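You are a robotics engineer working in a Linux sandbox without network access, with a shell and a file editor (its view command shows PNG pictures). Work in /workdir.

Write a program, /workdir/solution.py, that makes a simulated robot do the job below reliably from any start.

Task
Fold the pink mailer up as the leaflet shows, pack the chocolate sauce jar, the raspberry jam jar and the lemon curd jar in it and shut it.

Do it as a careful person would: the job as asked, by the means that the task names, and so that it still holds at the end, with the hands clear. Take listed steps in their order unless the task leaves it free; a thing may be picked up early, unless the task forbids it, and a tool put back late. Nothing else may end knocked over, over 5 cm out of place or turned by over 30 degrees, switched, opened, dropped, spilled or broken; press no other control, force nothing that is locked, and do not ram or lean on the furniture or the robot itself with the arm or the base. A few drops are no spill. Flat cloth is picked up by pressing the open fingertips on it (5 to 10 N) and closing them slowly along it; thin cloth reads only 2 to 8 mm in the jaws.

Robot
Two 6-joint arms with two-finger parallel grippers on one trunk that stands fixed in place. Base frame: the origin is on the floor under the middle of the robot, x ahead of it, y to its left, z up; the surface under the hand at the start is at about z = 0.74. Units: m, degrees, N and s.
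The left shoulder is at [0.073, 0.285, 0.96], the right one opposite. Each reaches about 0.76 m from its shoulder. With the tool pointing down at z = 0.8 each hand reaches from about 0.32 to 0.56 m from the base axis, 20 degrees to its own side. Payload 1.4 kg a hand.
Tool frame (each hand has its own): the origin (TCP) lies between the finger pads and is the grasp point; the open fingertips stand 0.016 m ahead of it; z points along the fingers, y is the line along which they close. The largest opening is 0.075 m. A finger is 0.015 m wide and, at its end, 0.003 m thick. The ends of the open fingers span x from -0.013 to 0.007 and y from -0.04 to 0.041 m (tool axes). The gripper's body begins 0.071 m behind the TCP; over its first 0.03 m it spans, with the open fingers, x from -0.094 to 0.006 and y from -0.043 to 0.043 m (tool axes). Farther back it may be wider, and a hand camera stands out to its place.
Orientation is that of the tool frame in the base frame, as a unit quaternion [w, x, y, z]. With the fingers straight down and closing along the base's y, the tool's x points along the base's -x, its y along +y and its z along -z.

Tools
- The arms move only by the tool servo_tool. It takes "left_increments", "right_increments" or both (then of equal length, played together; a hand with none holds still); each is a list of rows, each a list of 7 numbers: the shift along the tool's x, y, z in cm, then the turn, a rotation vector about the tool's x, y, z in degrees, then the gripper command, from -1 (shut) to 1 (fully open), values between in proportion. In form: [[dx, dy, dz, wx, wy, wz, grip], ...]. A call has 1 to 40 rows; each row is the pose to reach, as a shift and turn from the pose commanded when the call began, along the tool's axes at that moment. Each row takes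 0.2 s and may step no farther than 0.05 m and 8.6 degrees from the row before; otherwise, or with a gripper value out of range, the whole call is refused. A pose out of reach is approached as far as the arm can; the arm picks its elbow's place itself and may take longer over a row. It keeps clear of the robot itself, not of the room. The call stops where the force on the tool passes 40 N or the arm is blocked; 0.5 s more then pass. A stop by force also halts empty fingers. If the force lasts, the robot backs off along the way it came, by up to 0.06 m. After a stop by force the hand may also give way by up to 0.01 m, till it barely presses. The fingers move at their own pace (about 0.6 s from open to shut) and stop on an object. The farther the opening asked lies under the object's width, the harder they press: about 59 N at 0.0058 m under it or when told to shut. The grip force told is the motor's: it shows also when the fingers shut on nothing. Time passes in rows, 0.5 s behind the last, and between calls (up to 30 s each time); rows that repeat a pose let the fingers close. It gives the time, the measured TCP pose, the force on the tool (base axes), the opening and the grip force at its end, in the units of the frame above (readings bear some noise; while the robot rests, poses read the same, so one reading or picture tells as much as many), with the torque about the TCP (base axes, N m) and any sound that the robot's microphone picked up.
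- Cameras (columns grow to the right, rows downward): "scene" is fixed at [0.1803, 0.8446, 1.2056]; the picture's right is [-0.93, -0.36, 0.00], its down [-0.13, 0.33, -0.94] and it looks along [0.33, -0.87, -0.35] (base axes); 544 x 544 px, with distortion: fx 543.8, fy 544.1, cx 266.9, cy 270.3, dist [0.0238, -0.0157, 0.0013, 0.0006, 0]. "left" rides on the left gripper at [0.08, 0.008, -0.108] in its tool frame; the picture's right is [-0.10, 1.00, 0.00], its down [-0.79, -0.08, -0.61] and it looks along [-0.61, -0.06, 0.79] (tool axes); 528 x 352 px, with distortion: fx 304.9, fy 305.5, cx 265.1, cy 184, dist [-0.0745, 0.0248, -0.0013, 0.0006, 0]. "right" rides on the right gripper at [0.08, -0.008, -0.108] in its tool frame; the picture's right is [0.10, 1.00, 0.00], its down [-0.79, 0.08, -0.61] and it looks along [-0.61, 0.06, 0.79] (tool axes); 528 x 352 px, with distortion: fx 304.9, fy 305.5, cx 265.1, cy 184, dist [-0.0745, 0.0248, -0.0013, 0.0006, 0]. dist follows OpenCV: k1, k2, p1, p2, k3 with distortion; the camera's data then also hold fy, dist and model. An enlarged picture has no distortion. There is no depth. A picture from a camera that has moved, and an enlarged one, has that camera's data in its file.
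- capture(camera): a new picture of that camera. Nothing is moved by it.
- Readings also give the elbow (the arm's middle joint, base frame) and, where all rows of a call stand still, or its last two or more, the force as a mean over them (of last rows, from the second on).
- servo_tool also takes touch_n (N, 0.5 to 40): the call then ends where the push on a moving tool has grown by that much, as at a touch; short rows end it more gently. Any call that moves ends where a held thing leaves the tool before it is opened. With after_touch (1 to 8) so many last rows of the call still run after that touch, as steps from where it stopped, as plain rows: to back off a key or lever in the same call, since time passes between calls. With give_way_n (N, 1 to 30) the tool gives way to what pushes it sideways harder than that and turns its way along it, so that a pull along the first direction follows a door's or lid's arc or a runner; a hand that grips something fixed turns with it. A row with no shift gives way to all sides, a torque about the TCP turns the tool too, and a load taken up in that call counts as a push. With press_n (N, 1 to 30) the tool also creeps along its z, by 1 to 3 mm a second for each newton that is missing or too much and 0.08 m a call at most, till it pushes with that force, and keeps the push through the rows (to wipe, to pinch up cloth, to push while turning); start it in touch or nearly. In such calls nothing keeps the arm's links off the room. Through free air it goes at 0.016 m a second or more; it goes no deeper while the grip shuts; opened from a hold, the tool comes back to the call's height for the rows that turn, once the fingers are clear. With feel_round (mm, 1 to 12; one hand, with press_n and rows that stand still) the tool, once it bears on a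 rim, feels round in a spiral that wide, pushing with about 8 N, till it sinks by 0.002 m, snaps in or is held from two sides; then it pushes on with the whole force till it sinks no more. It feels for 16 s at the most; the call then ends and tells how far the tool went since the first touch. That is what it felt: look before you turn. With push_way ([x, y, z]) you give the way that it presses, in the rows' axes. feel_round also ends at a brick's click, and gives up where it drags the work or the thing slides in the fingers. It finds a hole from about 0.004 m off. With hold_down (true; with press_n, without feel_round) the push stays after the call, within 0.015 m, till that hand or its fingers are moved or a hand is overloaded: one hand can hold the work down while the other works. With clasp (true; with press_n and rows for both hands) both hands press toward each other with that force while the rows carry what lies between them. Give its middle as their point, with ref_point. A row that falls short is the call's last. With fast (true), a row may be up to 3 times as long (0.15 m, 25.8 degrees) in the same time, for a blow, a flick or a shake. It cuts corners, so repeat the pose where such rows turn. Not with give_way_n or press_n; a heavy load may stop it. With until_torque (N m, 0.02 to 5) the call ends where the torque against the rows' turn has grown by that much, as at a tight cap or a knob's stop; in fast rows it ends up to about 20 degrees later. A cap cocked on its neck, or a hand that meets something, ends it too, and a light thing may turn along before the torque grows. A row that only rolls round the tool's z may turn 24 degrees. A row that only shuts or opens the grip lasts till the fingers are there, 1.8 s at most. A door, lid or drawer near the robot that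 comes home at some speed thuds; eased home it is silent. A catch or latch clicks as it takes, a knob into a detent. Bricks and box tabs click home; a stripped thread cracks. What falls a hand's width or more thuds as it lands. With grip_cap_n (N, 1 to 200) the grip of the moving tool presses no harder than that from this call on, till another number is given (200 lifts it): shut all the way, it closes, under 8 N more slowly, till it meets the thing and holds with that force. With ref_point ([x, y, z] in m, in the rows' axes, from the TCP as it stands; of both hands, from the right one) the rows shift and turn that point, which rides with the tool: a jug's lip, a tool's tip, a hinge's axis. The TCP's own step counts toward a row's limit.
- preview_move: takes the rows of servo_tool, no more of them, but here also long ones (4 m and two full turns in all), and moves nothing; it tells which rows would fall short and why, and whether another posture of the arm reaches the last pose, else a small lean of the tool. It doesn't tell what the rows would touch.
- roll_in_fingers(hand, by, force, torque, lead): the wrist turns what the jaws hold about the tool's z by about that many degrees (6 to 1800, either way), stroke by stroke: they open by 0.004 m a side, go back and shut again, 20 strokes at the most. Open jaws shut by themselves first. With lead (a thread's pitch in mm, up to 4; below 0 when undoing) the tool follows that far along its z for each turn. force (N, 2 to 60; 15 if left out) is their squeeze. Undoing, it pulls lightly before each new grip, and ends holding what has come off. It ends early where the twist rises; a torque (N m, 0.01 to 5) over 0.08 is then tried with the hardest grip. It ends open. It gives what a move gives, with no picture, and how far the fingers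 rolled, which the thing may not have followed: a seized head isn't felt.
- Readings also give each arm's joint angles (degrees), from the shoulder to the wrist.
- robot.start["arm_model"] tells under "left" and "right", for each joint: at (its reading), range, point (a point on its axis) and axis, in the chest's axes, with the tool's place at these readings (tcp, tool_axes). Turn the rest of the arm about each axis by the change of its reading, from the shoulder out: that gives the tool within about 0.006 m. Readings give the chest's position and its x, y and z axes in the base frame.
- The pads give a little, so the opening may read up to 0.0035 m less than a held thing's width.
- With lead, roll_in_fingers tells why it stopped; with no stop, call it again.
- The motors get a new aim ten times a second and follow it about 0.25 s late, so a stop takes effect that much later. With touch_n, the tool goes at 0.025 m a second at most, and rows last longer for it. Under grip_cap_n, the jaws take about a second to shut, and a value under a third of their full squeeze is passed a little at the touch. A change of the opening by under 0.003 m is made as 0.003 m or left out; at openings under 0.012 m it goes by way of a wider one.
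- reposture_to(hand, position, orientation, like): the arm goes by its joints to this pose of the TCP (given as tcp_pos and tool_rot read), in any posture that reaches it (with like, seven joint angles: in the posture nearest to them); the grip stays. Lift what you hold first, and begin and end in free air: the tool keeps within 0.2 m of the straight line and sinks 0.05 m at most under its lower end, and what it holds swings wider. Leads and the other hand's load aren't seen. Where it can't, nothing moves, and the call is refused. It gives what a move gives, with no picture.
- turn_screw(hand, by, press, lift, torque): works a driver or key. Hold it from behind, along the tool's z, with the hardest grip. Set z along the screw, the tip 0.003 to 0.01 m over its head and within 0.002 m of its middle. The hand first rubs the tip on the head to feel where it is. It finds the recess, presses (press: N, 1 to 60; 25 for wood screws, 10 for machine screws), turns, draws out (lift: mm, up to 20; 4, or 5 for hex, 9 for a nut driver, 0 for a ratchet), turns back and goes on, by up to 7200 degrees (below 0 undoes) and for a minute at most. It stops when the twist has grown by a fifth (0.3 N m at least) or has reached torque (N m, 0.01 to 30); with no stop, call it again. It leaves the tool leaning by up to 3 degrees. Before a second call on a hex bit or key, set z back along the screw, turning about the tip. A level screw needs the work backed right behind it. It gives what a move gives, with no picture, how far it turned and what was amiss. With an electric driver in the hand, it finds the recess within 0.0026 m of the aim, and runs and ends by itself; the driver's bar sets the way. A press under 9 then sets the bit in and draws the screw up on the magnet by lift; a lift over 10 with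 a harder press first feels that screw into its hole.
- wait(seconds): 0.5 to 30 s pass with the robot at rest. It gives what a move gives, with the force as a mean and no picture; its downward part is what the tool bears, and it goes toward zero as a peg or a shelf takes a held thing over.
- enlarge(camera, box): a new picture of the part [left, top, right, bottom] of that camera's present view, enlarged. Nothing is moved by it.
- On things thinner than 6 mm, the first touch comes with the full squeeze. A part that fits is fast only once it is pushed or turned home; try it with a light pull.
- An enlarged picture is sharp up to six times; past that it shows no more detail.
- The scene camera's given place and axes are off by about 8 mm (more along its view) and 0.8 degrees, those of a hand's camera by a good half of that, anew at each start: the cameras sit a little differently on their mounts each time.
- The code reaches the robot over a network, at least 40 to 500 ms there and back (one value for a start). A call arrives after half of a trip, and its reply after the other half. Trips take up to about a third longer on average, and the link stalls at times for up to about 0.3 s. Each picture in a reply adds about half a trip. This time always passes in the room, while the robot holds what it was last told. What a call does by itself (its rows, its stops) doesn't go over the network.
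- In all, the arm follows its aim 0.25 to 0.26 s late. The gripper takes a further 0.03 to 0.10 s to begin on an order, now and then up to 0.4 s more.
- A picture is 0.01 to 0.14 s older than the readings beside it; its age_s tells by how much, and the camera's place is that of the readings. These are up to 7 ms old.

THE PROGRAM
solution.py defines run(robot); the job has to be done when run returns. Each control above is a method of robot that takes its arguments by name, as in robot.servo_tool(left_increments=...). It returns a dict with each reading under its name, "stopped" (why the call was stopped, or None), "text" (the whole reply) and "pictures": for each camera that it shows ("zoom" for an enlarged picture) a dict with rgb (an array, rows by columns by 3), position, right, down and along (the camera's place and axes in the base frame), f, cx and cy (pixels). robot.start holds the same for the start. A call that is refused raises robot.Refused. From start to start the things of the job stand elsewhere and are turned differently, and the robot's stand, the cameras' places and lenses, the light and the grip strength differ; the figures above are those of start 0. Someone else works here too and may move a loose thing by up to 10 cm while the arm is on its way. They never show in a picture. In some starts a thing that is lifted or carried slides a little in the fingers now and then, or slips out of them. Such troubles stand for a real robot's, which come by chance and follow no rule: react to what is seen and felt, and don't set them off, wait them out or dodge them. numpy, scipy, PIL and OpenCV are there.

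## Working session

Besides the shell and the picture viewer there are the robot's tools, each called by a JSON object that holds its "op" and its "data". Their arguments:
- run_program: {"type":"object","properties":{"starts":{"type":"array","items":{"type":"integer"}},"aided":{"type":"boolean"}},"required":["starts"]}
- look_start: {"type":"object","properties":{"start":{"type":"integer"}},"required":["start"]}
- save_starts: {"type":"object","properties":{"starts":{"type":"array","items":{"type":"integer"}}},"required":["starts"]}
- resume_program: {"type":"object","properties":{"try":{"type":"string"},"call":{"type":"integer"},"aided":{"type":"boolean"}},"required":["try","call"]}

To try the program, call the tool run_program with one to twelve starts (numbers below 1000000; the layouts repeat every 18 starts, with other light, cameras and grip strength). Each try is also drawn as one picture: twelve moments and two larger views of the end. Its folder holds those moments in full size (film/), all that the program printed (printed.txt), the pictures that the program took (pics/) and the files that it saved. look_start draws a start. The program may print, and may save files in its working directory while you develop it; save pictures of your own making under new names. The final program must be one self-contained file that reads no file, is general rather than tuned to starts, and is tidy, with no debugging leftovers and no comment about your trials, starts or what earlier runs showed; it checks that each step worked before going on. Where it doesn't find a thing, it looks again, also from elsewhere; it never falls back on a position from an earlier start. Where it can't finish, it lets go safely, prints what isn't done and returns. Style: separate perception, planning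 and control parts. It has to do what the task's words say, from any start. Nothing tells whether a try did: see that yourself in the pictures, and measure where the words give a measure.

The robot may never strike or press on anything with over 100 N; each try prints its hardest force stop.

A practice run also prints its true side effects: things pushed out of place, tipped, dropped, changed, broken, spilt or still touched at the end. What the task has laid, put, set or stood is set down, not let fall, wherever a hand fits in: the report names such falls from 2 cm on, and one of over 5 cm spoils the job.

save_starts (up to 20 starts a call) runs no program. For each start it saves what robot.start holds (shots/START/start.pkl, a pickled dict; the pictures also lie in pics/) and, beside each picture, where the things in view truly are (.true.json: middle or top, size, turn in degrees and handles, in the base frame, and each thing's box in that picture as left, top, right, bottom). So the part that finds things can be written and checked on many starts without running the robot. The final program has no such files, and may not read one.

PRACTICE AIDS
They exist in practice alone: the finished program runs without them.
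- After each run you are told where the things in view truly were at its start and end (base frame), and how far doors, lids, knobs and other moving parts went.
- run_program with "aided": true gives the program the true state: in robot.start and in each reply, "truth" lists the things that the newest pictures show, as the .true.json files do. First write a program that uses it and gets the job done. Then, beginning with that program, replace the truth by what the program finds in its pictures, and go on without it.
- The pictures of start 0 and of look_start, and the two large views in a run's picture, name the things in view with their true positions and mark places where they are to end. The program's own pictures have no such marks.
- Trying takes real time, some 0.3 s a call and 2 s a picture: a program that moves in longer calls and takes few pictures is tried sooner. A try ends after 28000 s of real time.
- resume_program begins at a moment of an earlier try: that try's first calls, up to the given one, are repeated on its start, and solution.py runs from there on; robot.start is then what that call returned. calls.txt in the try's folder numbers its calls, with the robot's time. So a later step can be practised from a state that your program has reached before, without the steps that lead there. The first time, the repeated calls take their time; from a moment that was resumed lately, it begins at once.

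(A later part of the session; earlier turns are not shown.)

```bash
cd /workdir && cat dev/s2_see.py; cat dev/harness.py dev/full.py dev/r.sh dev/dry.py dev/coll.py dev/sub.py dev/l.sh
```

```text
from s1_geom import *

# ----------------------------------------------------------------------------------------------
# Perception
# ----------------------------------------------------------------------------------------------


def sample(image, pixels):
    grid = np.atleast_3d(pixels.astype(np.float32)) if pixels.ndim == 3 else pixels.astype(np.float32)[None]
    values = cv2.remap(image, grid[..., 0], grid[..., 1], cv2.INTER_LINEAR, borderValue=0)
    return values if pixels.ndim == 3 else values[0]


def camera_pose(picture):
    axes = Rotation.from_matrix(np.c_[picture['right'], picture['down'], picture['along']]).as_matrix()
    return frame(axes, np.array(picture['position']) * 1000)


class View:
    """A hand camera's picture, prepared for finding things in it."""

    def __init__(self, picture, camera, mount, opening):
        self.rgb, self.camera = picture['rgb'], camera
        self.focal = np.array([picture['f'], picture.get('fy', picture['f'])])
        self.centre = np.array([picture['cx'], picture['cy']])
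        self.distortion = np.array(picture.get('dist', np.zeros(5)), float)
        self.smooth = image = cv2.GaussianBlur(self.rgb.astype(np.float32), (0, 0), .8) + 4
        self.red, self.blue = np.log(image[..., 0] / image[..., 1]), np.log(image[..., 2] / image[..., 1])
        self.pink = (ramp(np.minimum(self.red + 1.5 * self.blue, 2 * self.red), .02, .14) * ramp(self.red, 1.15, .95)
                     * ramp(image[..., 0], 45, 70))
        self.slope = cv2.Sobel(image, cv2.CV_32F, 1, 0) / 8, cv2.Sobel(image, cv2.CV_32F, 0, 1) / 8
        self.light = image.mean(2)
        self.clear = np.ones(self.pink.shape, np.float32)
        bar = [(x, y, z) for x in (6, -94) for y in (-62, 62) for z in (-62, -75)]
        for solid in [(FINGER + (0, opening / 2, 0)) * (1, which, 1) for which in (1, -1)] + [bar]:
            self.hide(apply(inverse(mount), solid))

    def hide(self, corners):
        """Leave out what a convex solid, given in the camera's frame, covers."""
        corners = corners[corners[:, 2] > 10]
        if not len(corners):
            return
        hull = cv2.convexHull(self.project(corners).astype(np.int32))
        cv2.fillConvexPoly(self.clear, hull, 0)
        cv2.polylines(self.clear, [hull], True, 0, 13)

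    def project(self, points):
        x, y = np.moveaxis(points[..., :2] / np.maximum(points[..., 2:], 5), -1, 0)
        k1, k2, p1, p2, k3 = self.distortion
        r = np.minimum(x * x + y * y, 2)
        return np.stack([x * k + 2 * p1 * x * y + p2 * (r + 2 * x * x),
                         y * k + p1 * (r + 2 * y * y) + 2 * p2 * x * y], -1) * self.focal + self.centre

    def pixels(self, points):
        return self.project(apply(inverse(self.camera), points))

    def card_edges(self, pixels, normals, reach):
        """Along each normal: offsets, and how much each looks like an edge with pink card behind it."""
        steps = np.arange(-reach - 3., reach + 4)
        at = pixels[:, None] + steps[None, :, None] * normals[:, None]
        gx, gy = (sample(slope, at) for slope in self.slope)
        nx, ny = normals[:, None, None, 0], normals[:, None, None, 1]
        across, along, pink = norm(gx * nx + gy * ny), norm(gx * ny - gy * nx), sample(self.pink, at)
        before, here, after = across[:, 2:-4], across[:, 3:-3], across[:, 4:-2]
        contrast = np.maximum(here - 1.5 * along[:, 3:-3], 0) / (sample(self.light, at)[:, 3:-3] + 25)
        weight = ((here >= before) * (here > after) * pink[:, :-6] * (1 - .4 * pink[:, 5:-1])
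                  * contrast ** 2 / (contrast ** 2 + .04 ** 2) * sample(self.clear, at)[:, 3:-3])
        return steps[3:-3] + np.clip((after - before) / (4 * here - 2 * before - 2 * after + 1e-6), -.5, .5), weight


class Rim:
    """The part of the card's cut edges and folded corners that a camera (posed in the mailer's frame) should see."""

    def __init__(self, view, camera, angles):
        frames, eye, to_camera = panel_frames(angles), camera[:3, 3], inverse(camera)
        facing = np.sign(((eye - frames[:, :3, 3]) * frames[:, :3, 2]).sum(1))
        flat = RIM_POINT + np.outer(np.where(RIM_NEIGHBOUR < 0, facing[RIM_PANEL], -.7), UP * CARD / 2)
        points = placed(frames, RIM_PANEL, flat)
        pixels = view.project(apply(to_camera, points))
        along, out = (view.project(apply(to_camera, placed(frames, RIM_PANEL, flat + d))) - pixels for d in (RIM_ALONG, RIM_OUT))
        length = norm(along) + 1e-9
        normals = along[:, ::-1] * (1, -1) / length[:, None]
        outward = (normals * out).sum(1)
        keep = (apply(to_camera, points)[:, 2] > 40) & (np.abs(outward) > .12) & (sample(view.clear, pixels) > .99)
        bent = np.array([abs(angles.get(name, 0)) > 25 for name in NAMES])
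        keep &= (RIM_NEIGHBOUR < 0) | bent[RIM_PANEL] & (facing[RIM_PANEL] != facing[RIM_NEIGHBOUR])
        keep[keep] = in_sight(frames, eye, points[keep], RIM_PANEL[keep])
        self.view, self.panel, self.flat, self.pixels = view, RIM_PANEL[keep], flat[keep], pixels[keep]
        self.normals, self.length = (normals * np.sign(outward)[:, None])[keep], np.minimum(length, 1.5)[keep]

    def matches(self, sigma):
        """Offsets of nearby picture edges from each rim point, and their weights."""
        if not len(self.panel):
            return np.zeros((0, 1)), np.zeros((0, 1))
        offsets, weights = self.view.card_edges(self.pixels, self.normals, int(2.5 * sigma + 1))
        return offsets, weights * np.exp(-.5 * (offsets / sigma) ** 2)

    def support(self, sigma=1.5):
        return self.matches(sigma)[1].max(1)

    def agreement(self, names=NAMES):
        """Share of the named panels' visible rim that lies on a picture edge."""
        weight = self.length * np.isin(self.panel, [NAMES.index(name) for name in names])
        return (weight * ramp(self.support(), .1, .3)).sum() / (weight.sum() + 5)

    def motion(self, camera, frames):
        moved = self.view.project(apply(inverse(camera), placed(frames, self.panel, self.flat)))
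        return ((moved - self.pixels) * self.normals).sum(1)


def align(views, model, spread, sigmas=(7, 5, 3.5, 2.5, 1.7, 1.2, 1, 1)):
    """Fit x, of prior 0 +- spread, so that model(x) = (cameras, angles) lays the rim on the pictures' edges."""
    x, prior = np.zeros(len(spread)), np.diag(1 / np.square(spread, dtype=float))
    for sigma in sigmas:
        information, pull = prior.copy(), -prior @ x
        cameras, angles = model(x)
        varied = [(c, panel_frames(a)) for c, a in map(model, x + .05 * np.eye(len(x)))]
        for k, view in enumerate(views):
            rim = Rim(view, cameras[k], angles)
            offsets, weights = rim.matches(sigma)
            total = weights.sum(1)
            weight = rim.length * total / (total + .25) / (2 * sigma) ** 2
            slope = np.array([rim.motion(c[k], frames) / .05 for c, frames in varied])
            information += (slope * weight) @ slope.T
            pull += slope @ (weight * (weights * offsets).sum(1) / (total + 1e-9))
        x += np.linalg.solve(information, pull)
    return x, information


def locate_camera(view, mailer):
    """Pose of a camera in the mailer's frame from one picture of it, when its reading is degrees off."""
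    camera = inverse(mailer.pose) @ view.camera
    rim = Rim(view, camera, mailer.angles)
    if len(rim.panel) < 60:
        return None
    weights = view.card_edges(rim.pixels, rim.normals, 70)[1].astype(np.float32)
    weights = cv2.blur(cv2.dilate(weights, np.ones((1, 5))), (5, 1)) * rim.length[:, None]
    slope = np.array([rim.motion(nudge(camera, np.r_[0, 0, 0, e * .1]), panel_frames(mailer.angles)) / .1 for e in np.eye(3)])
    wide = np.arange(-9, 9.1, .5)
    turns = np.stack(np.meshgrid(wide, wide, np.arange(-7.5, 7.6, 1.5)), -1).reshape(-1, 3)
    columns = np.clip(np.round(turns @ slope).astype(int) + 70, 0, 140)
    camera = nudge(camera, np.r_[0, 0, 0, turns[weights[np.arange(len(weights)), columns].sum(1).argmax()]])
    x, information = align([view], lambda x: ([nudge(camera, x)], mailer.angles), [20, 20, 20, 5, 5, 5], (7, 7, 5, 5, 3.5, 2.5, 1.7, 1.2, 1, 1))
    camera = nudge(camera, x)
    return (camera, information) if Rim(view, camera, mailer.angles).agreement() > .7 else None


def search_mailer(views, angles, centre, span):
    """Coarse search for the place (x, y, yaw) at which the card's shape covers the pink in the pictures."""
    frames = panel_frames(angles)
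    inside = placed(frames, FACE_PANEL[::3], FACE_POINT[::3])
    halo = RIM_POINT[::6] + 14 * RIM_OUT[::6]
    free = panel_at(halo[:, :2]) < 0
    halo = placed(frames, RIM_PANEL[::6][free], halo[free])
    halo = halo[halo[:, 2] < 8]
    points, signs = np.r_[inside, halo], np.r_[np.ones(len(inside)), -np.ones(len(halo))]
    evidence = [cv2.blur(view.clear * (2 * view.pink - 1), (5, 5)) for view in views]
    best, span = np.array(centre, float), np.array(span, float)
    for step in (np.array([16, 16, 7.]), np.array([5, 5, 2.])):
        xs, ys, yaws = (c + np.arange(-(s // d), s // d + 1) * d for c, s, d in zip(best, span, step))
        shifts = np.stack(np.meshgrid(xs, ys, [0.]), -1).reshape(-1, 1, 3)
        found = []
        for yaw in yaws:
            world = apply(on_table(0, 0, yaw), points) + shifts
            score = sum(sample(e, view.pixels(world)) for e, view in zip(evidence, views)) @ signs
            found.append((score.max(), *shifts[score.argmax(), 0, :2], yaw))
        best, span = np.array(max(found)[1:]), step * 1.3
    return best


class Fit:
    """A state of the mailer, the cameras' poses in its frame, and how well they explain the views."""

    def __init__(self, views, mailer, cameras=None, sigma=1.5):
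        self.views, self.mailer = views, mailer
        self.cameras = cameras or [inverse(mailer.pose) @ view.camera for view in views]
        outline = placed(panel_frames(mailer.angles), OUTLINE_PANEL, OUTLINE_POINT)
        edges, rim_length, pink, area = 0, 0, 0, 0
        for view, camera in zip(views, self.cameras):
            rim = Rim(view, camera, mailer.angles)
            edges, rim_length = edges + rim.length @ ramp(rim.support(sigma), .05, .35), rim_length + rim.length.sum()
            pixels, shape = np.round(view.project(apply(inverse(camera), outline))).astype(np.int32), np.zeros(view.pink.shape, np.uint8)
            for number in range(len(NAMES)):
                cv2.fillPoly(shape, [pixels[OUTLINE_PANEL == number]], 1)
            seen = shape * view.clear
            pink, area = pink + (seen * view.pink).sum(), area + seen.sum()
        self.agreement, self.cover = edges / (rim_length + 20), pink / (area + 500)
        self.score = edges - .4 * rim_length + (2 * pink - area) / 50

    @property
    def sound(self):
        return self.agreement > .6 and self.cover > .85

    def refined(self, loose, spread=(12, 12, 5)):
        """With the place, the cameras and the creases in `loose` (name -> degrees of doubt) laid on the edges."""
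        start, n = self.mailer, 3 + len(loose)

        def believed(x):
            return Mailer(start.place + x[:3], {**start.angles, **{name: start.angles[name] + d for name, d in zip(loose, x[3:n])}})

        def model(x):
            m = believed(x)
            return [inverse(m.pose) @ nudge(view.camera, x[n + 6 * k:]) for k, view in enumerate(self.views)], m.angles
        x, _ = align(self.views, model, [*spread, *loose.values(), *[1, 1, 1, .25, .25, .25] * len(self.views)])
        return Fit(self.views, believed(x), model(x)[0])

    def scanned(self, names):
        """With the named creases at the angles, of all that they can take, that score best."""
        mailer = self.mailer
        for group, (low, high) in CREASE_RANGES.items():
            if group[0] in names:
                states = [mailer] + [mailer.but(dict.fromkeys(group, a) | ({'base': a * (a < 28)} if 'back' in group else {}))
                                     for a in np.arange(low, high, 6. / len(group))]
                mailer = max(states, key=lambda state: Fit(self.views, state, self.cameras, 3.5).score)
        return Fit(self.views, mailer, self.cameras)


CREASE_RANGES = {('front',): (0, 100), ('back',): (0, 100), ('lid',): (-42, 95), ('tuck',): (0, 110)} | {
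    tuple(part(side, name) for name in group): limits for side in BOTH for group, limits in (
        (['outer wall'], (0, 95)), (['wall top', 'inner wall'], (0, 92)), (['front ear'], (-12, 120)), (['back ear'], (-12, 120)),
        (['wing'], (0, 120)))}


def recognise(views, mailer, doubts):
    """The state that best explains the views, from a guess in which the creases in `doubts` may be far off."""
    def polish(fit):
        angles = fit.mailer.angles
        return fit.refined({name: 6 if name in doubts else 3 for name in NAMES if angles[name] or name in doubts})

    def better(*fits):
        return max(fits, key=lambda fit: fit.score)
    best = polish(Fit(views, mailer))
    for names, span in ((doubts, (32, 32, 14)), (NAMES, (130, 130, 42)), (NAMES, (32, 32, 14))):
        if not best.sound or best.agreement < .8:
            guess = mailer if names is doubts else best.mailer
            best = better(best, polish(Fit(views, guess.at(search_mailer(views, guess.angles, guess.place, span)))))
        scanned = best.scanned(names)
        if scanned.mailer is not best.mailer:
            best = better(best, polish(scanned))
        if best.sound:
            break
    return best


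def jar_tint(view, name):
    """How much each pixel looks like the jar, by its colour beside that of the table."""
    wood = (view.clear > .5) & (view.blue < -.25) & (view.blue > -.6) & (view.red > .12)
    table = np.median(np.dstack([view.red, view.blue, view.light])[wood], axis=0) if wood.sum() > 3000 else (.25, -.38, 130)
    red, blue = view.red - table[0], view.blue - table[1]
    if 'lemon' in name:
        return ramp(-blue - red, .25, .6) * ramp(red, -.4, -.3)
    if 'raspberry' in name:
        return ramp(red, .45, .75) * ramp(blue, .15, .3)
    return ramp(red + blue, .1, .2) * ramp(blue, .3, .22) * ramp(red, .02, .08) * ramp(red, .45, .35) * ramp(view.light / table[2], 1.2, .9)


def lid_fit(view, tint, near, height):
    """The place by `near` at which the far edge of a jar's lid lies best on the picture, and how well."""
    ways = np.c_[polar(np.arange(0, 360, 12)).T, np.zeros(30)]
    away = np.r_[near, height] - view.camera[:3, 3]
    ways = ways[ways @ away > -.25 * norm(away[:2]) - .05 * norm(away)]
    centres = np.array(block(near[0] + np.arange(-18, 19.), near[1] + np.arange(-18, 19.), [height]))[:, None]
    edge = view.pixels(centres + LID_RADIUS * ways)
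    out = view.pixels(centres + (LID_RADIUS + 1) * ways) - edge
    inner, outer = (edge + by * out / norm(out)[..., None] for by in (-1.6, 1.6))
    colour = np.dstack([view.red, view.blue, .5 * np.log(view.light)])
    step = norm(sample(colour, inner) - sample(colour, outer))
< truncated lines 269-389 >
...          if r.get('stopped'): log(f'#{s.n} STOP',r['stopped'][:200])
            for l in r['text'].split('\n'):
                if not any(l.startswith(x) for x in('time','left_','right_','chest','left joints','right joints','stops so','stopped','new picture','picture')) and name!='capture' and name!='enlarge': log(f'#{s.n}  >',l.replace('out of reach, approached as far as the arm can','OOR')[:170])
            return r
        return call
    def true_mailer(s):
        m=s.truth['pink mailer']; P=s.frame@on_table(m['centre'][0]*1000,m['centre'][1]*1000,m['yaw'])
        a={k:v for k,v in s.ang.items() if k in NAMES}; t=m.get('tilt',0)
        if t>2 and a.get('back',0)<32: a['base']=t; P=P@frame(position=(0,-56.5*(1-np.cos(np.radians(t))),0))
        else: a['base']=0
        return Mailer((P[0,3],P[1,3],turn_of(P[:3,:3])[2]),a)
    def true_jars(s):
        return {n:apply(s.frame,np.array(s.truth[n]['centre'])*1000)[:2] for n in JARS if n in s.truth}
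    def state(s):
        if 'pink mailer' not in s.truth: return ''
        t=s.truth['pink mailer'].get('tilt',0)
        return '(%.0f %.0f %.0f%s) '%(*s.true_mailer().place,' tilt%.0f'%t if t>1.5 else '')+short(s.ang)
def rep(side,tag='',every=1,at=TIP):
    job=CUR[0]; a=job.rig.arms[side]; s=job.rig.robot; m=job.mailer; at=np.multiply(at,(1,-side,1))
    s.count+=1
    if s.count%every: return
    f=m.pose[:3,:3].T@a.load*(-side,1,1)
    log(f'#{s.n}',tag,a.name[0],np.round(m.local(side,apply(a.pose,at))).astype(int),'miss',np.round(m.pose[:3,:3].T@a.miss(at)*(-side,1,1)).astype(int),'w%.1f/%.0f'%(a.opening,s.last[a.name+'_grasp_force']),'F',np.round(f).astype(int),s.state())
def errs(m,t):
    d={k:m.angles[k]-t.angles[k] for k in NAMES}
    for s in BOTH: d[part(s,'inner wall')]+=d.pop(part(s,'wall top'))
    return np.round(m.place-t.place,1),' '.join('%s%+.0f'%(abbr(k),v) for k,v in d.items() if abs(v)>3.5)
def checkpoint(job,tag=''):
    s=job.rig.robot; job.rig.robot=None
    pickle.dump((job,s.truth,s.ang,s.frame,s.scene),open(f'ck_{s.n}.pkl','wb')); job.rig.robot=s
    for shot in s.shots: shot.setdefault('tag',tag); shot.setdefault('ck',s.n)
    if s.shots: pickle.dump(s.shots,open(f'shots_{s.n}.pkl','wb')); s.shots=[]
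    m=job.mailer
    log(f'== CK {s.n} {tag} t={s.last.get("time")}',s.state())
    if m is not None and 'pink mailer' in s.truth: log('   error',*errs(m,s.true_mailer()))
    elif m is not None: log('   believed',m.place,short(m.angles))
    if any(w in tag for w in('room','calib','packing')): log('   jars',*(f'{n[:4]} {p}' for n,p in job.jars.items()),*(f'{n[:4]} in {p}' for n,p in job.packed.items()),'| true',*(f'{n[:4]} {p} t{s.truth[n].get("tilt",0)}' for n,p in s.true_jars().items()))
def cheat(job,what):
    s=job.rig.robot
    if 'pink mailer' not in s.truth: return
    if what=='frame':
        s.frame=np.eye(4); t=s.true_mailer(); s.frame=job.mailer.pose@inverse(t.pose); log('frame offset',job.mailer.place-t.place)
    if not s.cheating: return
    if what=='mailer':
        t=s.true_mailer(); job.mailer=Mailer(t.place,{**job.mailer.angles,**t.angles})
    if what=='jars': job.jars.update(s.true_jars())
def begin(robot,run=None,call=0,cheating=False):
    spy=Spy(robot,call); spy.cheating=cheating
    if run is None: job=Job(spy)
    else:
        job,truth,ang,spy.frame,spy.scene=pickle.load(open(f'/workdir/runs/{run}/ck_{call}.pkl','rb')); job.rig.robot=spy
        spy.truth={**truth,**spy.truth}; spy.ang={**ang,**spy.ang}
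    CUR[0]=job; job.__dict__.setdefault('packed',{}); job.__dict__.setdefault('touched',False); job.__dict__.setdefault('onlookers',set(BOTH))
    for a in job.rig.arms.values(): a.__dict__.setdefault('adrift',False)
    look=Rig.look
    def spied(rig,side,reply=None):
        v=look(rig,side,reply); a=rig.arms[side]
        spy.shots.append(dict(n=spy.n,side=side,pic={k:getattr(v,k) for k in('rgb','focal','centre','distortion')},camera=v.camera,mount=a.mount,opening=a.opening,joints=a.angles-a.offset,
            other=rig.arms[-side].pose,believed=None if job.mailer is None else (job.mailer.place,dict(job.mailer.angles)),doubts=set(job.doubts),truth=dict(spy.truth),ang=dict(spy.ang),frame=spy.frame))
        return v
    Rig.look=spied
    for mod in (s2_see,s4_ctl,s5_job): mod.note=log; mod.rep=rep
    s5_job.checkpoint=checkpoint; s5_job.cheat=cheat
    return job
def zoom(job,centre=(0,0,50),half=190):
    """enlarged scene picture around a point of the mailer"""
    s=job.rig.robot; p=s.scene; d=apply(job.mailer.pose,centre)/1000-np.array(p['position']); z=d@p['along']
    u,v,h=p['cx']+p['f']*(d@p['right'])/z,p['cy']+p['f']*(d@p['down'])/z,p['f']*half/1000/z
    s.enlarge(camera='scene',box=[int(max(0,u-h)),int(max(0,v-h)),int(min(543,u+h)),int(min(543,v+h))])
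def load_view(s):
    p=s['pic']; return View(dict(rgb=p['rgb'],f=p['focal'][0],fy=p['focal'][1],cx=p['centre'][0],cy=p['centre'][1],dist=p['distortion']),s['camera'],s['mount'],s['opening'])
def guarded(f):
    def run(robot):
        try: f(robot)
        except Exception as e: log('FAILED',repr(e) if isinstance(e,Unfinished) else traceback.format_exc()[-700:])
    return run
STAGES=['prepare','fold_walls','turn_in_ears','fold_sides','pack','close']
def go(job,first='prepare',last='close'):
    for name in STAGES[STAGES.index(first):STAGES.index(last)+1]: getattr(job,name)()
    if last=='close': job.rest(*BOTH); checkpoint(job,'end')
import sys; sys.path.insert(0,'/workdir/dev')
from harness import *
@guarded
def run(robot):
    go(begin(robot))
#!/bin/bash
# r.sh run call first [last]
cat > /workdir/solution.py <<EOT
import sys; sys.path.insert(0,'/workdir/dev')
from harness import *
@guarded
def run(robot):
    go(begin(robot,'$1',$2),'$3','${4:-close}')
EOT
"""Development only: run the job on an ideal robot, and tell how near each step comes to the limits."""
import sys; sys.path.insert(0,'/workdir/dev')
from harness import *
import coll, json, glob
class Fake:
    class Refused(Exception): pass
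    def __init__(s,start):
        s.start=pickle.load(open(f'/workdir/shots/{start}/start.pkl','rb')); s.rows=[]; s.job=None
        s.things={t['name']:t for f in glob.glob(f'/workdir/shots/{start}/pics/*.true.json') for t in json.load(open(f))['things']}
        s.pose={side:Arm(side,s.start).reading for side in BOTH}; s.jaw={side:75 for side in BOTH}
    def reply(s):
        r=dict(stopped=None,text='',time=0)
        for side in BOTH:
            n=part(side).strip(); x,y,z,w=Rotation.from_matrix(s.pose[side][:3,:3]).as_quat()
            jar=any(norm(s.pose[side][:2,3]-p)<12 for p in s.job.jars.values()) and s.pose[side][2,3]<TABLE+35 or s.job.rig.arms[side].laden
            r.update({n+'_tool_rot':[w,x,y,z],n+'_tcp_pos':s.pose[side][:3,3]/1000,n+'_gripper_width':max(s.jaw[side],42 if jar else 2)/1000,n+'_contact_force':[0,0,0],n+'_grasp_force':0})
        return r
    def servo_tool(s,**k):
        base=dict(s.pose); n=len(k.get('left_increments') or k['right_increments']); assert n<=40
        for i in range(n):
            for side in BOTH:
                rows=k.get(part(side).strip()+'_increments')
                if rows:
                    p=nudge(base[side],np.array(rows[i][:6])*(10,10,10,1,1,1)); d=difference(s.pose[side],p); assert norm(d[:3])<50 and norm(d[3:])<8.6,d
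                    s.pose[side]=p; s.jaw[side]=(rows[i][6]+1)*37.5
            s.rows.append((dict(s.pose),dict(s.jaw)))
        s.calls=getattr(s,'calls',0)+1
        return s.reply()
def summary(f,tag):
    rows=f.rows[::2]+f.rows[-1:]; out=[]
    for side in BOTH:
        P=[hand_points(side,p[side],j[side]) for p,j in rows]; cf=min(comfort(side,p[side]) for p,j in rows); A=np.concatenate(P)
        gd=np.maximum(A[:,0]-155,A[:,2]-855).min()
        lf=np.maximum(550+.65*(A[:,2]-740)-A[:,0],45-A[:,1]).min()
        jar=min([np.hypot(np.maximum(norm(A[:,:2]-j)-22,0),np.maximum(A[:,2]-779,0)).min() for j in f.job.jars.values()],default=99)
        out.append('jar%3d cf%3d gd%4d leaf%4d y%5d'%(jar,cf,gd,lf,(A[:,1]*-side).max()*-side))
    g=min(coll.gap(p[LEFT],p[RIGHT])[0] for p,j in rows)
    print('%-34s'%tag,' | '.join(out),'gap',g,'rows',len(f.rows)); f.rows=[]
def dry(start):
    f=Fake(start); job=f.job=Job(f)
    s4_ctl.Arm.learn=lambda *a:None; Rig.settle=lambda *a,**k:None; Rig.look=lambda *a:None
    m=f.things['pink mailer']; job.mailer=Mailer((m['centre'][0]*1000,m['centre'][1]*1000,m['yaw']))
    job.jars={n:np.array(f.things[n]['centre'][:2])*1000 for n in JARS}
    s5_job.checkpoint=lambda job,tag:summary(f,tag)
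    Job.survey=lambda s:s.look_from(lookout(s.mailer),LOOKOUTS)
    Job.find_jars=lambda s:s.look_from(MIDDLE,JAR_LOOKOUTS[0])
    Job.approach=Job.travel; s5_job.find_jar=lambda v,n,p,*a:p
    def check(s):
        s.look_from(lookout(s.mailer),[INSIDE_VIEW]); s.survey()
        for n,p in list(s.jars.items()):
            q=s.mailer.local(LEFT,(*p,TABLE))[:2]
            if (abs(q)<(82,42)).all(): s.packed[n]=q; del s.jars[n]
    Job.check_packing=check
    return f,job
if __name__=='__main__':
  for st in sys.argv[1:]:
    f,job=dry(int(st)); job.rest(*BOTH); f.rows=[]
    if len(sys.argv)>2: s5_job.checkpoint=lambda *a:None
    before=dict(job.jars)
    job.ensure('making room', lambda: not job.in_the_way(), job.park_jar, job.find_jars, 6)
    tag=st+' '+' '.join('%d,%d'%tuple(job.jars[n])+'*'*int(norm(job.jars[n]-before[n])>1) for n in JARS)
    if len(sys.argv)>2:
        job.bring(SLANTED,(9,12,4)); summary(f,tag)
        job.mailer=HOME.but({part(s,n):90 for s in BOTH for n in SIDE_CREASES+('front ear','back ear')}|dict(front=90,back=90,lid=-21)); job.survey(); f.rows=[]; job.pack(); summary(f,'   pack')
    else: print(tag); job.fold_tray(); job.pack(); job.close(); print(f.calls)
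"""Development only: clearance of the hand from the card."""
from s1_geom import *
from scipy.spatial import ConvexHull, Delaunay
from scipy.ndimage import distance_transform_edt
np.set_printoptions(precision=1, suppress=True, linewidth=170)
DT=np.array([distance_transform_edt(PANEL_MAP!=k)/2 for k in range(len(NAMES))])
def surf(pts,step):
    pts=np.array(pts,float); h=ConvexHull(pts); out=[]
    for a,b,c in pts[h.simplices]:
        n=int(max(norm(a-b),norm(b-c),norm(a-c))/step)+1
        out+=[a+(b-a)*i/n+(c-a)*j/n for i in range(n+1) for j in range(n+1-i)]
    out=np.array(out); return out[np.unique(np.round(out/step*1.3),axis=0,return_index=True)[1]]
def box(x,y,z): return [(a,b,c) for a in x for b in y for c in z]
F1=surf([(5,0,16),(5,2.4,16),(-4,0,16),(-4,2.4,16),(5,7,-11),(5,0,-11),(-15,0,4),(-15,3,4),(-29,0,-11),(-29,5,-11)],2)
F2=surf([(5,7,-11),(5,1,-11),(-29,1,-11),(-29,5,-11),(5,22.4,-48),(5,2.5,-48),(-45,1.5,-27),(-76,2.5,-48),(-76,18,-48)],4)
F3=surf([(5,22.4,-48),(5,2.5,-48),(-76,2.5,-48),(-76,18,-48),(5,22.4,-71),(5,2.5,-71),(-94,2.5,-57),(-94,20,-57),(-94,20,-71),(-94,2.5,-71)],4)
FING=np.r_[F1,F2,F3]
cyl=lambda x,r,zs:[(x+r*np.cos(a),r*np.sin(a),z) for a in np.arange(0,6.28,.52) for z in zs]
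BODY=np.r_[surf(box((-94,6),(-43,43),(-71,-101)),5),surf(cyl(-44,32,(-101,-200)),6)]
CAM=np.r_[surf(box((72,102),(-22,22),(-100,-135)),5),surf(box((0,72),(-8,8),(-110,-125)),5)]
def cloud(opening):
    f=FING+(0,opening/2,0); pts=np.r_[f,f*(1,-1,1),BODY,CAM]
    lab=np.r_[np.where(np.r_[FING,FING][:,2]>8,0,1),np.full(len(BODY),2),np.full(len(CAM),3)]
    return pts,lab
LAB=['tip','finger','body','cam','wrist']
JARS=[]
SIDE=[LEFT]
HOUS=surf([(x,30*np.cos(a),30*np.sin(a)) for a in np.arange(0,6.28,.52) for x in (-45,76)],8)
def housing(pose):
    _,p,ax=arm_chain(SIDE[0],joints_for(SIDE[0],pose)[0]); x=-ax[4]
    if x@(p[4]-p[0])<0: x=-x
    y=np.cross(ax[5],x); return apply(inverse(pose),p[4]+HOUS@np.array([x,y,np.cross(x,y)]))
def distances(m,pose,opening):
    pts,lab=cloud(opening); h=housing(pose); pts=np.r_[pts,h]; lab=np.r_[lab,np.full(len(h),4)]; P=apply(inverse(m.pose)@pose,pts); fr=panel_frames(m.angles); D=[]
    for k in range(len(NAMES)):
        L=apply(inverse(fr[k]),P); c=np.round((L[:,:2]+MAP_ORIGIN)*2).astype(int); cc=np.clip(c,0,np.array(PANEL_MAP.shape[::-1])-1)
        D.append(np.hypot(DT[k][cc[:,1],cc[:,0]]+norm(c-cc)/2,np.maximum(np.abs(L[:,2])-1.5,0)))
    D.append(P[:,2]); D.append(np.min([np.hypot(np.maximum(norm(P[:,:2]-j)-22,0),np.maximum(P[:,2]-42,0)) for j in JARS]+[np.full(len(P),999)],axis=0)); return np.array(D),lab,pts
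def clear(m,pose,opening,skip=()):
    """smallest clearance per hand part; skip: panels that the fingers may touch"""
    D,lab,pts=distances(m,pose,opening); out={}
    for j,l in enumerate(LAB):
        d=D[:,lab==j].min(1)
        if j<2:
            for n in skip: d[(NAMES+['table','jar']).index(n)]=999
        out[l]=(round(float(d.min())),(NAMES+['table','jar'])[d.argmin()])
    return out
def show(m,spec,opening=0,skip=(),side=LEFT,**k):
    g=m.hand(side,*spec,**k); c=clear(m,g,opening,skip); W=arm_chain(side,joints_for(side,g)[0])[1]
    print(np.round(spec[0]).astype(int),spec[1:],'cf%d'%comfort(side,g),' '.join(f'{l}:{d}({n})' for l,(d,n) in c.items()),'W',W[5].round().astype(int))
def showg(m,goal,tag='',skip=(),side=LEFT):
    g=goal.pose; c=clear(m,g,goal.jaw or 0,skip); W=arm_chain(side,joints_for(side,g)[0])[1]
    print(tag,m.local(side,apply(g,goal.at)).round().astype(int),'cf%d'%comfort(side,g),' '.join(f'{l}:{d}({n})' for l,(d,n) in c.items()),'W',W[5].round().astype(int))
def guard(pose,opening=0):
    P=apply(pose,cloud(opening)[0][::7]); return np.maximum(P[:,0]-155,P[:,2]-855).min()
def room(pose,opening=0):
    """margin from the leaflet"""
    P=apply(pose,cloud(opening)[0][::7]); return np.maximum(580+.3*(P[:,2]-740)-P[:,0],80-P[:,1]).min()
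def rate(side,poses):
    return round(min(comfort(side,p) for p in poses)),round(min(guard(p) for p in poses)),round(min(room(p) for p in poses))
def table(f,side,xs,ys,yaws):
    for yaw in yaws:
        for y in ys: print('yaw',yaw,'y',y,' | '.join('%d: %3d %3d %3d'%(x,*rate(side,f(Mailer((x,y,yaw))))) for x in xs))
def skeleton(side,pose):
    p=arm_chain(side,joints_for(side,pose)[0])[1]
    return {'upper':(p[1],p[2]),'fore':(p[2],p[3]),'link':(p[3],p[4]),'hand':(p[4],apply(pose,(-44,0,-75))),'cam':(apply(pose,(0,0,-117)),apply(pose,(95,0,-117))),'finger':(apply(pose,(-44,0,-75)),apply(pose,(0,0,10)))}
RAD={'upper':40,'fore':35,'link':45,'hand':45,'cam':20,'finger':20}
def gap(pl,pr,n=2):
    A,B=skeleton(LEFT,pl),skeleton(RIGHT,pr); out=[]
    for a in A:
        for b in B:
            d=norm(np.linspace(*A[a],12)[:,None]-np.linspace(*B[b],12)[None]).min()
            out.append((round(d-RAD[a]-RAD[b]),a,b))
    return sorted(out)[:n]
def sub(f,a,b,n=1):
    f='/workdir/dev/'+f; s=open(f).read(); assert s.count(a)>=1,(f,a); open(f,'w').write(s.replace(a,b) if n==0 else s.replace(a,b,n))
#!/bin/bash
# l.sh [n pictures] [cols] [scale]
cd /workdir; d=$(ls -d runs/*/ | tail -1); cat $d/log.txt
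[ -n "$1" ] && python3 dev/mont.py w/a.png ${2:-$1} ${3:-0.8} $(ls -v $d/pics/*.png | tail -$1)
exit 0
```

```bash
cd /workdir && sed -n 265,360p dev/s2_see.py; echo -----; sed -n 1,45p dev/harness.py
```

```text
    out = view.pixels(centres + (LID_RADIUS + 1) * ways) - edge
    inner, outer = (edge + by * out / norm(out)[..., None] for by in (-1.6, 1.6))
    colour = np.dstack([view.red, view.blue, .5 * np.log(view.light)])
    step = norm(sample(colour, inner) - sample(colour, outer))
    seen = sample(view.clear, outer)
    score = (step / (step + .12) * (1 - .7 * sample(tint, outer)) * (.6 + .4 * sample(tint, inner)) * seen).sum(1) / (seen.sum(1) + 3)
    return score.max(), centres[score.argmax(), 0, :2]


def find_jar(views, name, centre=(450, 0), span=(300, 620), sure=.35):
    """Where the jar stands, within `span` of the centre; None if no view shows it."""
    height, cell = TABLE + LID_HEIGHT, 3.
    grid = np.stack(np.meshgrid(*(c + np.arange(-s - 36, s + 37, cell) for c, s in zip(centre, span)), [height]), -1)[:, :, 0]
    radius = cell * np.hypot(*np.mgrid[-12:13, -12:13])
    disc, ring = radius < 20, (radius > 29) & (radius < 36)
    found = [(0, None)]
    for view in views:
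        tint = jar_tint(view, name)
        near = norm(grid - view.camera[:3, 3]) < 3 * (view.camera[2, 3] - height)
        plan = sample(tint * view.clear, view.pixels(grid)) * near * (apply(inverse(view.camera), grid)[..., 2] > 40)
        blobs = cv2.filter2D(plan.astype(np.float32), -1, disc / disc.sum() - ring / ring.sum())[12:-12, 12:-12]
        for _ in range(2):
            row, column = np.unravel_index(blobs.argmax(), blobs.shape)
            if blobs[row, column] > .08:
                score, place = lid_fit(view, tint, grid[row + 12, column + 12, :2], height)
                found.append((score * min(.5 + blobs[row, column], 1), place))
            cv2.circle(blobs, (int(column), int(row)), 14, 0, -1)
    score, place = max(found, key=lambda f: f[0])
    note('   jar', name, '%.2f' % score, place)
    return place if score > sure else None


def fit_mount(views, mount):
    """How a camera sits off its nominal mount, from the silhouette of the open fingers; with its information."""
    image = cv2.GaussianBlur(np.mean([view.rgb[..., 0] for view in views], 0).astype(np.float32), (0, 0), .7)
    points, ways, hands = [], [], []
    for which in (1, -1):
        for line in FINGER_SILHOUETTE:
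            for a, b in zip(np.array(line[:-1]) * (1, which, 1), np.array(line[1:]) * (1, which, 1)):
                for share in np.linspace(.2, .85, int(np.clip(norm(b - a) / 3, 3, 10))):
                    points.append(a + (b - a) * share), ways.append((b - a) / norm(b - a)), hands.append(which)
    points, ways = np.array(points), np.array(ways)

    def pixels(x, points=points):
        return views[0].project(apply(inverse(nudge(mount, x)), points))
    x, prior = np.zeros(6), np.diag(1 / np.square([3, 3, 5.5, .45, .45, .45]))
    along = pixels(x, points + ways) - pixels(x)
    normals = along[:, ::-1] * (-1, 1) * (np.array(hands) / norm(along))[:, None]

    def contrast(x):
        return np.clip(sample(image, pixels(x) + 3 * normals) - sample(image, pixels(x) - 3 * normals), -60, 60).sum()
    x = max((np.array([a, b, c, 0, 0, 0.]) for a in range(-11, 12) for b in range(-11, 12) for c in (-10, 0, 10)), key=contrast)
    for reach in (7, 6, 5, 4, 3, 3, 2, 2):
        steps = np.arange(-reach, reach + .01, .25)
        at = pixels(x)[:, None] + steps[None, :, None] * normals[:, None]
        rise = np.maximum(sample(image, at + .5 * normals[:, None]) - sample(image, at - .5 * normals[:, None]), 0)
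        offset = (rise ** 2 * steps).sum(1) / ((rise ** 2).sum(1) + 1e-6)
        weight = 2 * (rise.max(1) > 6) / (1 + (3 * offset / reach) ** 2)
        slope = np.array([((pixels(x + .01 * e) - pixels(x)) * normals).sum(1) / .01 for e in np.eye(6)])
        information = prior + (slope * weight) @ slope.T
        x = x + np.linalg.solve(information, slope @ (weight * offset) - prior @ x)
    return x, information


def whitener(information, floor):
    return np.linalg.cholesky(np.linalg.inv(np.linalg.inv(information) + np.diag(np.square(floor)))).T


def solve_calibration(sightings, mounts, mount_fits, mailer):
    """Joint offsets and camera mounts of both arms, and the place of the blank that they looked at.

    A sighting is (side, joint angles, camera pose in the mailer's frame, its information).
    """
    weights = [whitener(s[3], [.7, .7, .7, .15, .15, .15]) for s in sightings]
    mount_weights = {side: whitener(fit[1], [.5, .5, .5, .05, .05, .05]) for side, fit in mount_fits.items()}

    def unpack(x):
        return x[:3], {LEFT: x[3:9], RIGHT: x[9:15]}, {LEFT: x[15:21], RIGHT: x[21:27]}

    def errors(x):
        shift, offsets, tilts = unpack(x)
        to_mailer = inverse(on_table(*(mailer.place + shift)))
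        return [weight @ difference(camera, to_mailer @ nudge(arm_chain(side, angles + offsets[side])[0] @ mounts[side], tilts[side]))
                for (side, angles, camera, _), weight in zip(sightings, weights)]

    def residuals(x):
        tilts = unpack(x)[2]
        return np.concatenate([*errors(x), x[3:15] / 1.6, *(mount_weights[s] @ (tilts[s] - mount_fits[s][0]) for s in tilts)])
    x = least_squares(residuals, np.r_[np.zeros(15), mount_fits[LEFT][0], mount_fits[RIGHT][0]], max_nfev=6).x
    shift, offsets, tilts = unpack(x)
    return offsets, {side: nudge(mounts[side], tilts[side]) for side in tilts}, Mailer(mailer.place + shift), norm(np.array(errors(x)))
-----
"""Development only: counts calls, logs the truth, saves checkpoints."""
import pickle, os, re, time, traceback, sys
from s5_job import *
import s2_see, s4_ctl, s5_job
np.set_printoptions(precision=1, suppress=True, linewidth=170, legacy='1.25')
_log=None
CUR=[None]
def log(*a):
    global _log
    if _log is None: _log=open('log.txt','w',buffering=1)
    print(*a,file=_log)
def canon_name(n):
    n=n.replace('pink mailer ','').replace('lid wing','wing')
    return {'front wall':'front','back wall':'back','tuck flap':'tuck'}.get(n,n)
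def abbr(n): return ''.join(w[:1] if w!='wing' else 'W' for w in n.split()) if ' ' in n else n
def short(ang):
    tray=ang.get('left wall top',0)>70 and ang.get('right wall top',0)>70
    ears=min(ang.get('left outer wall',0),ang.get('right outer wall',0))>20
    return ' '.join('%s:%.0f'%(abbr(k),v) for k,v in ang.items() if abs(v)>1.5 and not (abs(v-90)<4.5 and (tray and k.split()[-1] in('wall','top','front','back') or ears and k.endswith('ear'))))
class Spy:
    def __init__(s,robot,n=0):
        s.r=robot; s.start=robot.start; s.Refused=robot.Refused; s.n=n; s.truth={}; s.ang={}; s.job=None; s.shots=[]; s.last=robot.start; s.see(robot.start)
        s.frame=np.eye(4); s.count=0; s.tag=''; s.scene={k:v for k,v in robot.start.get('pictures',{}).get('scene',{}).items() if k!='rgb'}
    def see(s,r):
        for t in r.get('truth',[]):
            s.truth[t['name']]=t
            if 'now' in t and t['name'].startswith('pink'): s.ang[canon_name(t['name'])]=t['now']
    def __getattr__(s,name):
        if name.startswith('__'): raise AttributeError(name)
        f=getattr(s.r,name)
        def call(**k):
            r=f(**k); s.n+=1; s.see(r)
            if 'time' in r: s.last=r
            if r.get('stopped'): log(f'#{s.n} STOP',r['stopped'][:200])
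            for l in r['text'].split('\n'):
                if not any(l.startswith(x) for x in('time','left_','right_','chest','left joints','right joints','stops so','stopped','new picture','picture')) and name!='capture' and name!='enlarge': log(f'#{s.n}  >',l.replace('out of reach, approached as far as the arm can','OOR')[:170])
            return r
        return call
    def true_mailer(s):
        m=s.truth['pink mailer']; P=s.frame@on_table(m['centre'][0]*1000,m['centre'][1]*1000,m['yaw'])
        a={k:v for k,v in s.ang.items() if k in NAMES}; t=m.get('tilt',0)
        if t>2 and a.get('back',0)<32: a['base']=t; P=P@frame(position=(0,-56.5*(1-np.cos(np.radians(t))),0))
        else: a['base']=0
        return Mailer((P[0,3],P[1,3],turn_of(P[:3,:3])[2]),a)
    def true_jars(s):
```

```bash
cd /workdir && ls runs | tail -15; grep -n "tilted\|narrow\|palm\|shut \|home\|click\|TROUBLE\|STOP" runs/069*/log.txt | head -50
```

```text
067_start17
068_start17
069_start17
070_start0
070_start1
070_start10
070_start11
070_start2
070_start3
070_start4
070_start5
070_start6
070_start7
070_start8
070_start9
18:#550 tilted r [-91  14  18] miss [-7  7  5] w29.2/1 F [ 2  0 -1] (352 49 -90) low:32 lbe:102 back:85 front:86 row:89 rwt:94 riw:65 lfe:95
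19:#552 narrow r [-95  18  20] miss [-3  3  3] w17.3/5 F [0 0 0] (354 51 -89) low:32 lbe:105 back:85 front:86 row:89 rwt:76 riw:94 lfe:97
20:#553 palm r [-93  20  20] miss [-5  1 -5] w17.3/6 F [-2 -5  9] (354 51 -89) low:32 lbe:105 back:85 front:87 row:89 rwt:76 riw:94 lfe:97
21:#554 shut r [-95  20  20] miss [-3  1 -5] w8.6/43 F [ 1 -3  9] (354 53 -89) low:32 lbe:107 back:86 front:87 row:90 rwt:71 riw:109 lfe:99
22:#556 home r [-92  18  16] miss [-6  3 -4] w18.7/0 F [-2 -2 23] (354 53 -89) low:32 lbe:107 back:86 front:87 row:90 rwt:70 riw:109 lfe:100
23:#557 tilted r [-99  19  20] miss [1 2 3] w29.5/0 F [0 0 0] (354 53 -89) low:33 lbe:108 back:86 front:87 row:90 rwt:70 riw:109 lfe:100
24:#559 narrow r [-98  19  20] miss [0 2 3] w18.7/0 F [ 1  1 -1] (355 53 -89) low:32 lbe:107 back:86 front:87 row:90 rwt:70 riw:109 lfe:100
25:#560 palm r [-95  21  17] miss [-3  0 -2] w18.7/0 F [ 1 -1  7] (355 53 -89) low:32 lbe:107 back:86 front:87 row:90 rwt:70 riw:108 lfe:100
26:#561 shut r [-94  21  17] miss [-4  0 -2] w8.6/44 F [-1  0  9] (355 53 -89) low:32 lbe:108 back:86 front:87 row:90 rwt:71 riw:109 lfe:100
27:#563 home r [-89  20  17] miss [-9  1 -5] w18.4/0 F [ 0 -1 22] (355 53 -89) low:32 lbe:108 back:86 front:88 row:90 rwt:70 riw:109 lfe:100
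28:#564 tilted r [-99  20  21] miss [1 1 2] w29.5/0 F [ 1 -1  0] (355 53 -89) low:32 lbe:108 back:86 front:88 row:90 rwt:70 riw:109 lfe:100
29:#566 narrow r [-98  20  21] miss [0 1 2] w18.4/0 F [ 0  0 -1] (355 53 -89) low:32 lbe:108 back:86 front:88 row:90 rwt:70 riw:109 lfe:100
30:#567 palm r [-97  21  17] miss [-1  0 -2] w18.4/0 F [ 0 -1  5] (355 53 -89) low:32 lbe:108 back:86 front:88 row:90 rwt:70 riw:108 lfe:100
31:#568 shut r [-96  21  17] miss [-2  0 -2] w8.6/44 F [ 1 -2  7] (354 53 -89) low:32 lbe:108 back:86 front:88 row:90 rwt:73 riw:107 lfe:100
32:#570  > heard: click, click
33:#570 home r [-91  20  14] miss [-7  1 -2] w18.4/0 F [ 1 -1 21] (354 53 -89) low:32 lbe:108 back:86 front:88 row:90 rwt:90 riw:90 lfe:100
49:#612 tilted l [-92  15  20] miss [-6  6  3] w29.2/1 F [1 0 0] (356 53 -89) lwt:98 liw:58
50:#614 narrow l [-96  18  22] miss [-2  3  1] w19.1/0 F [ 0 -1 -1] (358 52 -90) lwt:80
51:#615 palm l [-95  24  19] miss [-3 -3 -4] w19.4/3 F [-1 -1  5] (358 52 -90) lwt:81
52:#616 shut l [-98  23  18] miss [ 0 -2 -3] w8.6/50 F [-1 -2  5] (358 51 -90) low:90 lwt:70 liw:110 back:88 front:89 row:90 rwt:90 riw:90
54:#619 home l [-102   18   17] miss [ 4  3 -5] w18.7/0 F [ 1  0 -2] (358 51 -90) low:90 lwt:70 liw:109 back:88 front:89 row:90 rwt:90 riw:90
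55:#620 tilted l [-99  20  21] miss [1 1 2] w29.5/0 F [0 0 0] (358 51 -90) low:90 lwt:70 liw:109 back:88 front:89 row:90 rwt:90 riw:90
56:#622 narrow l [-99  20  21] miss [1 1 2] w18.7/0 F [ 0  0 -1] (358 51 -90) low:90 lwt:70 liw:109 back:88 front:89 row:90 rwt:90 riw:90
57:#623 palm l [-97  21  15] miss [-1  0  0] w18.4/0 F [0 1 6] (358 51 -90) low:90 lwt:70 liw:109 back:88 front:89 row:90 rwt:90 riw:90
58:#624 shut l [-99  20  15] miss [1 1 0] w8.6/43 F [1 0 7] (358 52 -90) lwt:78 liw:102
59:#625  > heard: click, click
61:#627 home l [-100   16   14] miss [ 2  5 -2] w18.7/0 F [ 0  1 -2] (358 52 -90) 
```

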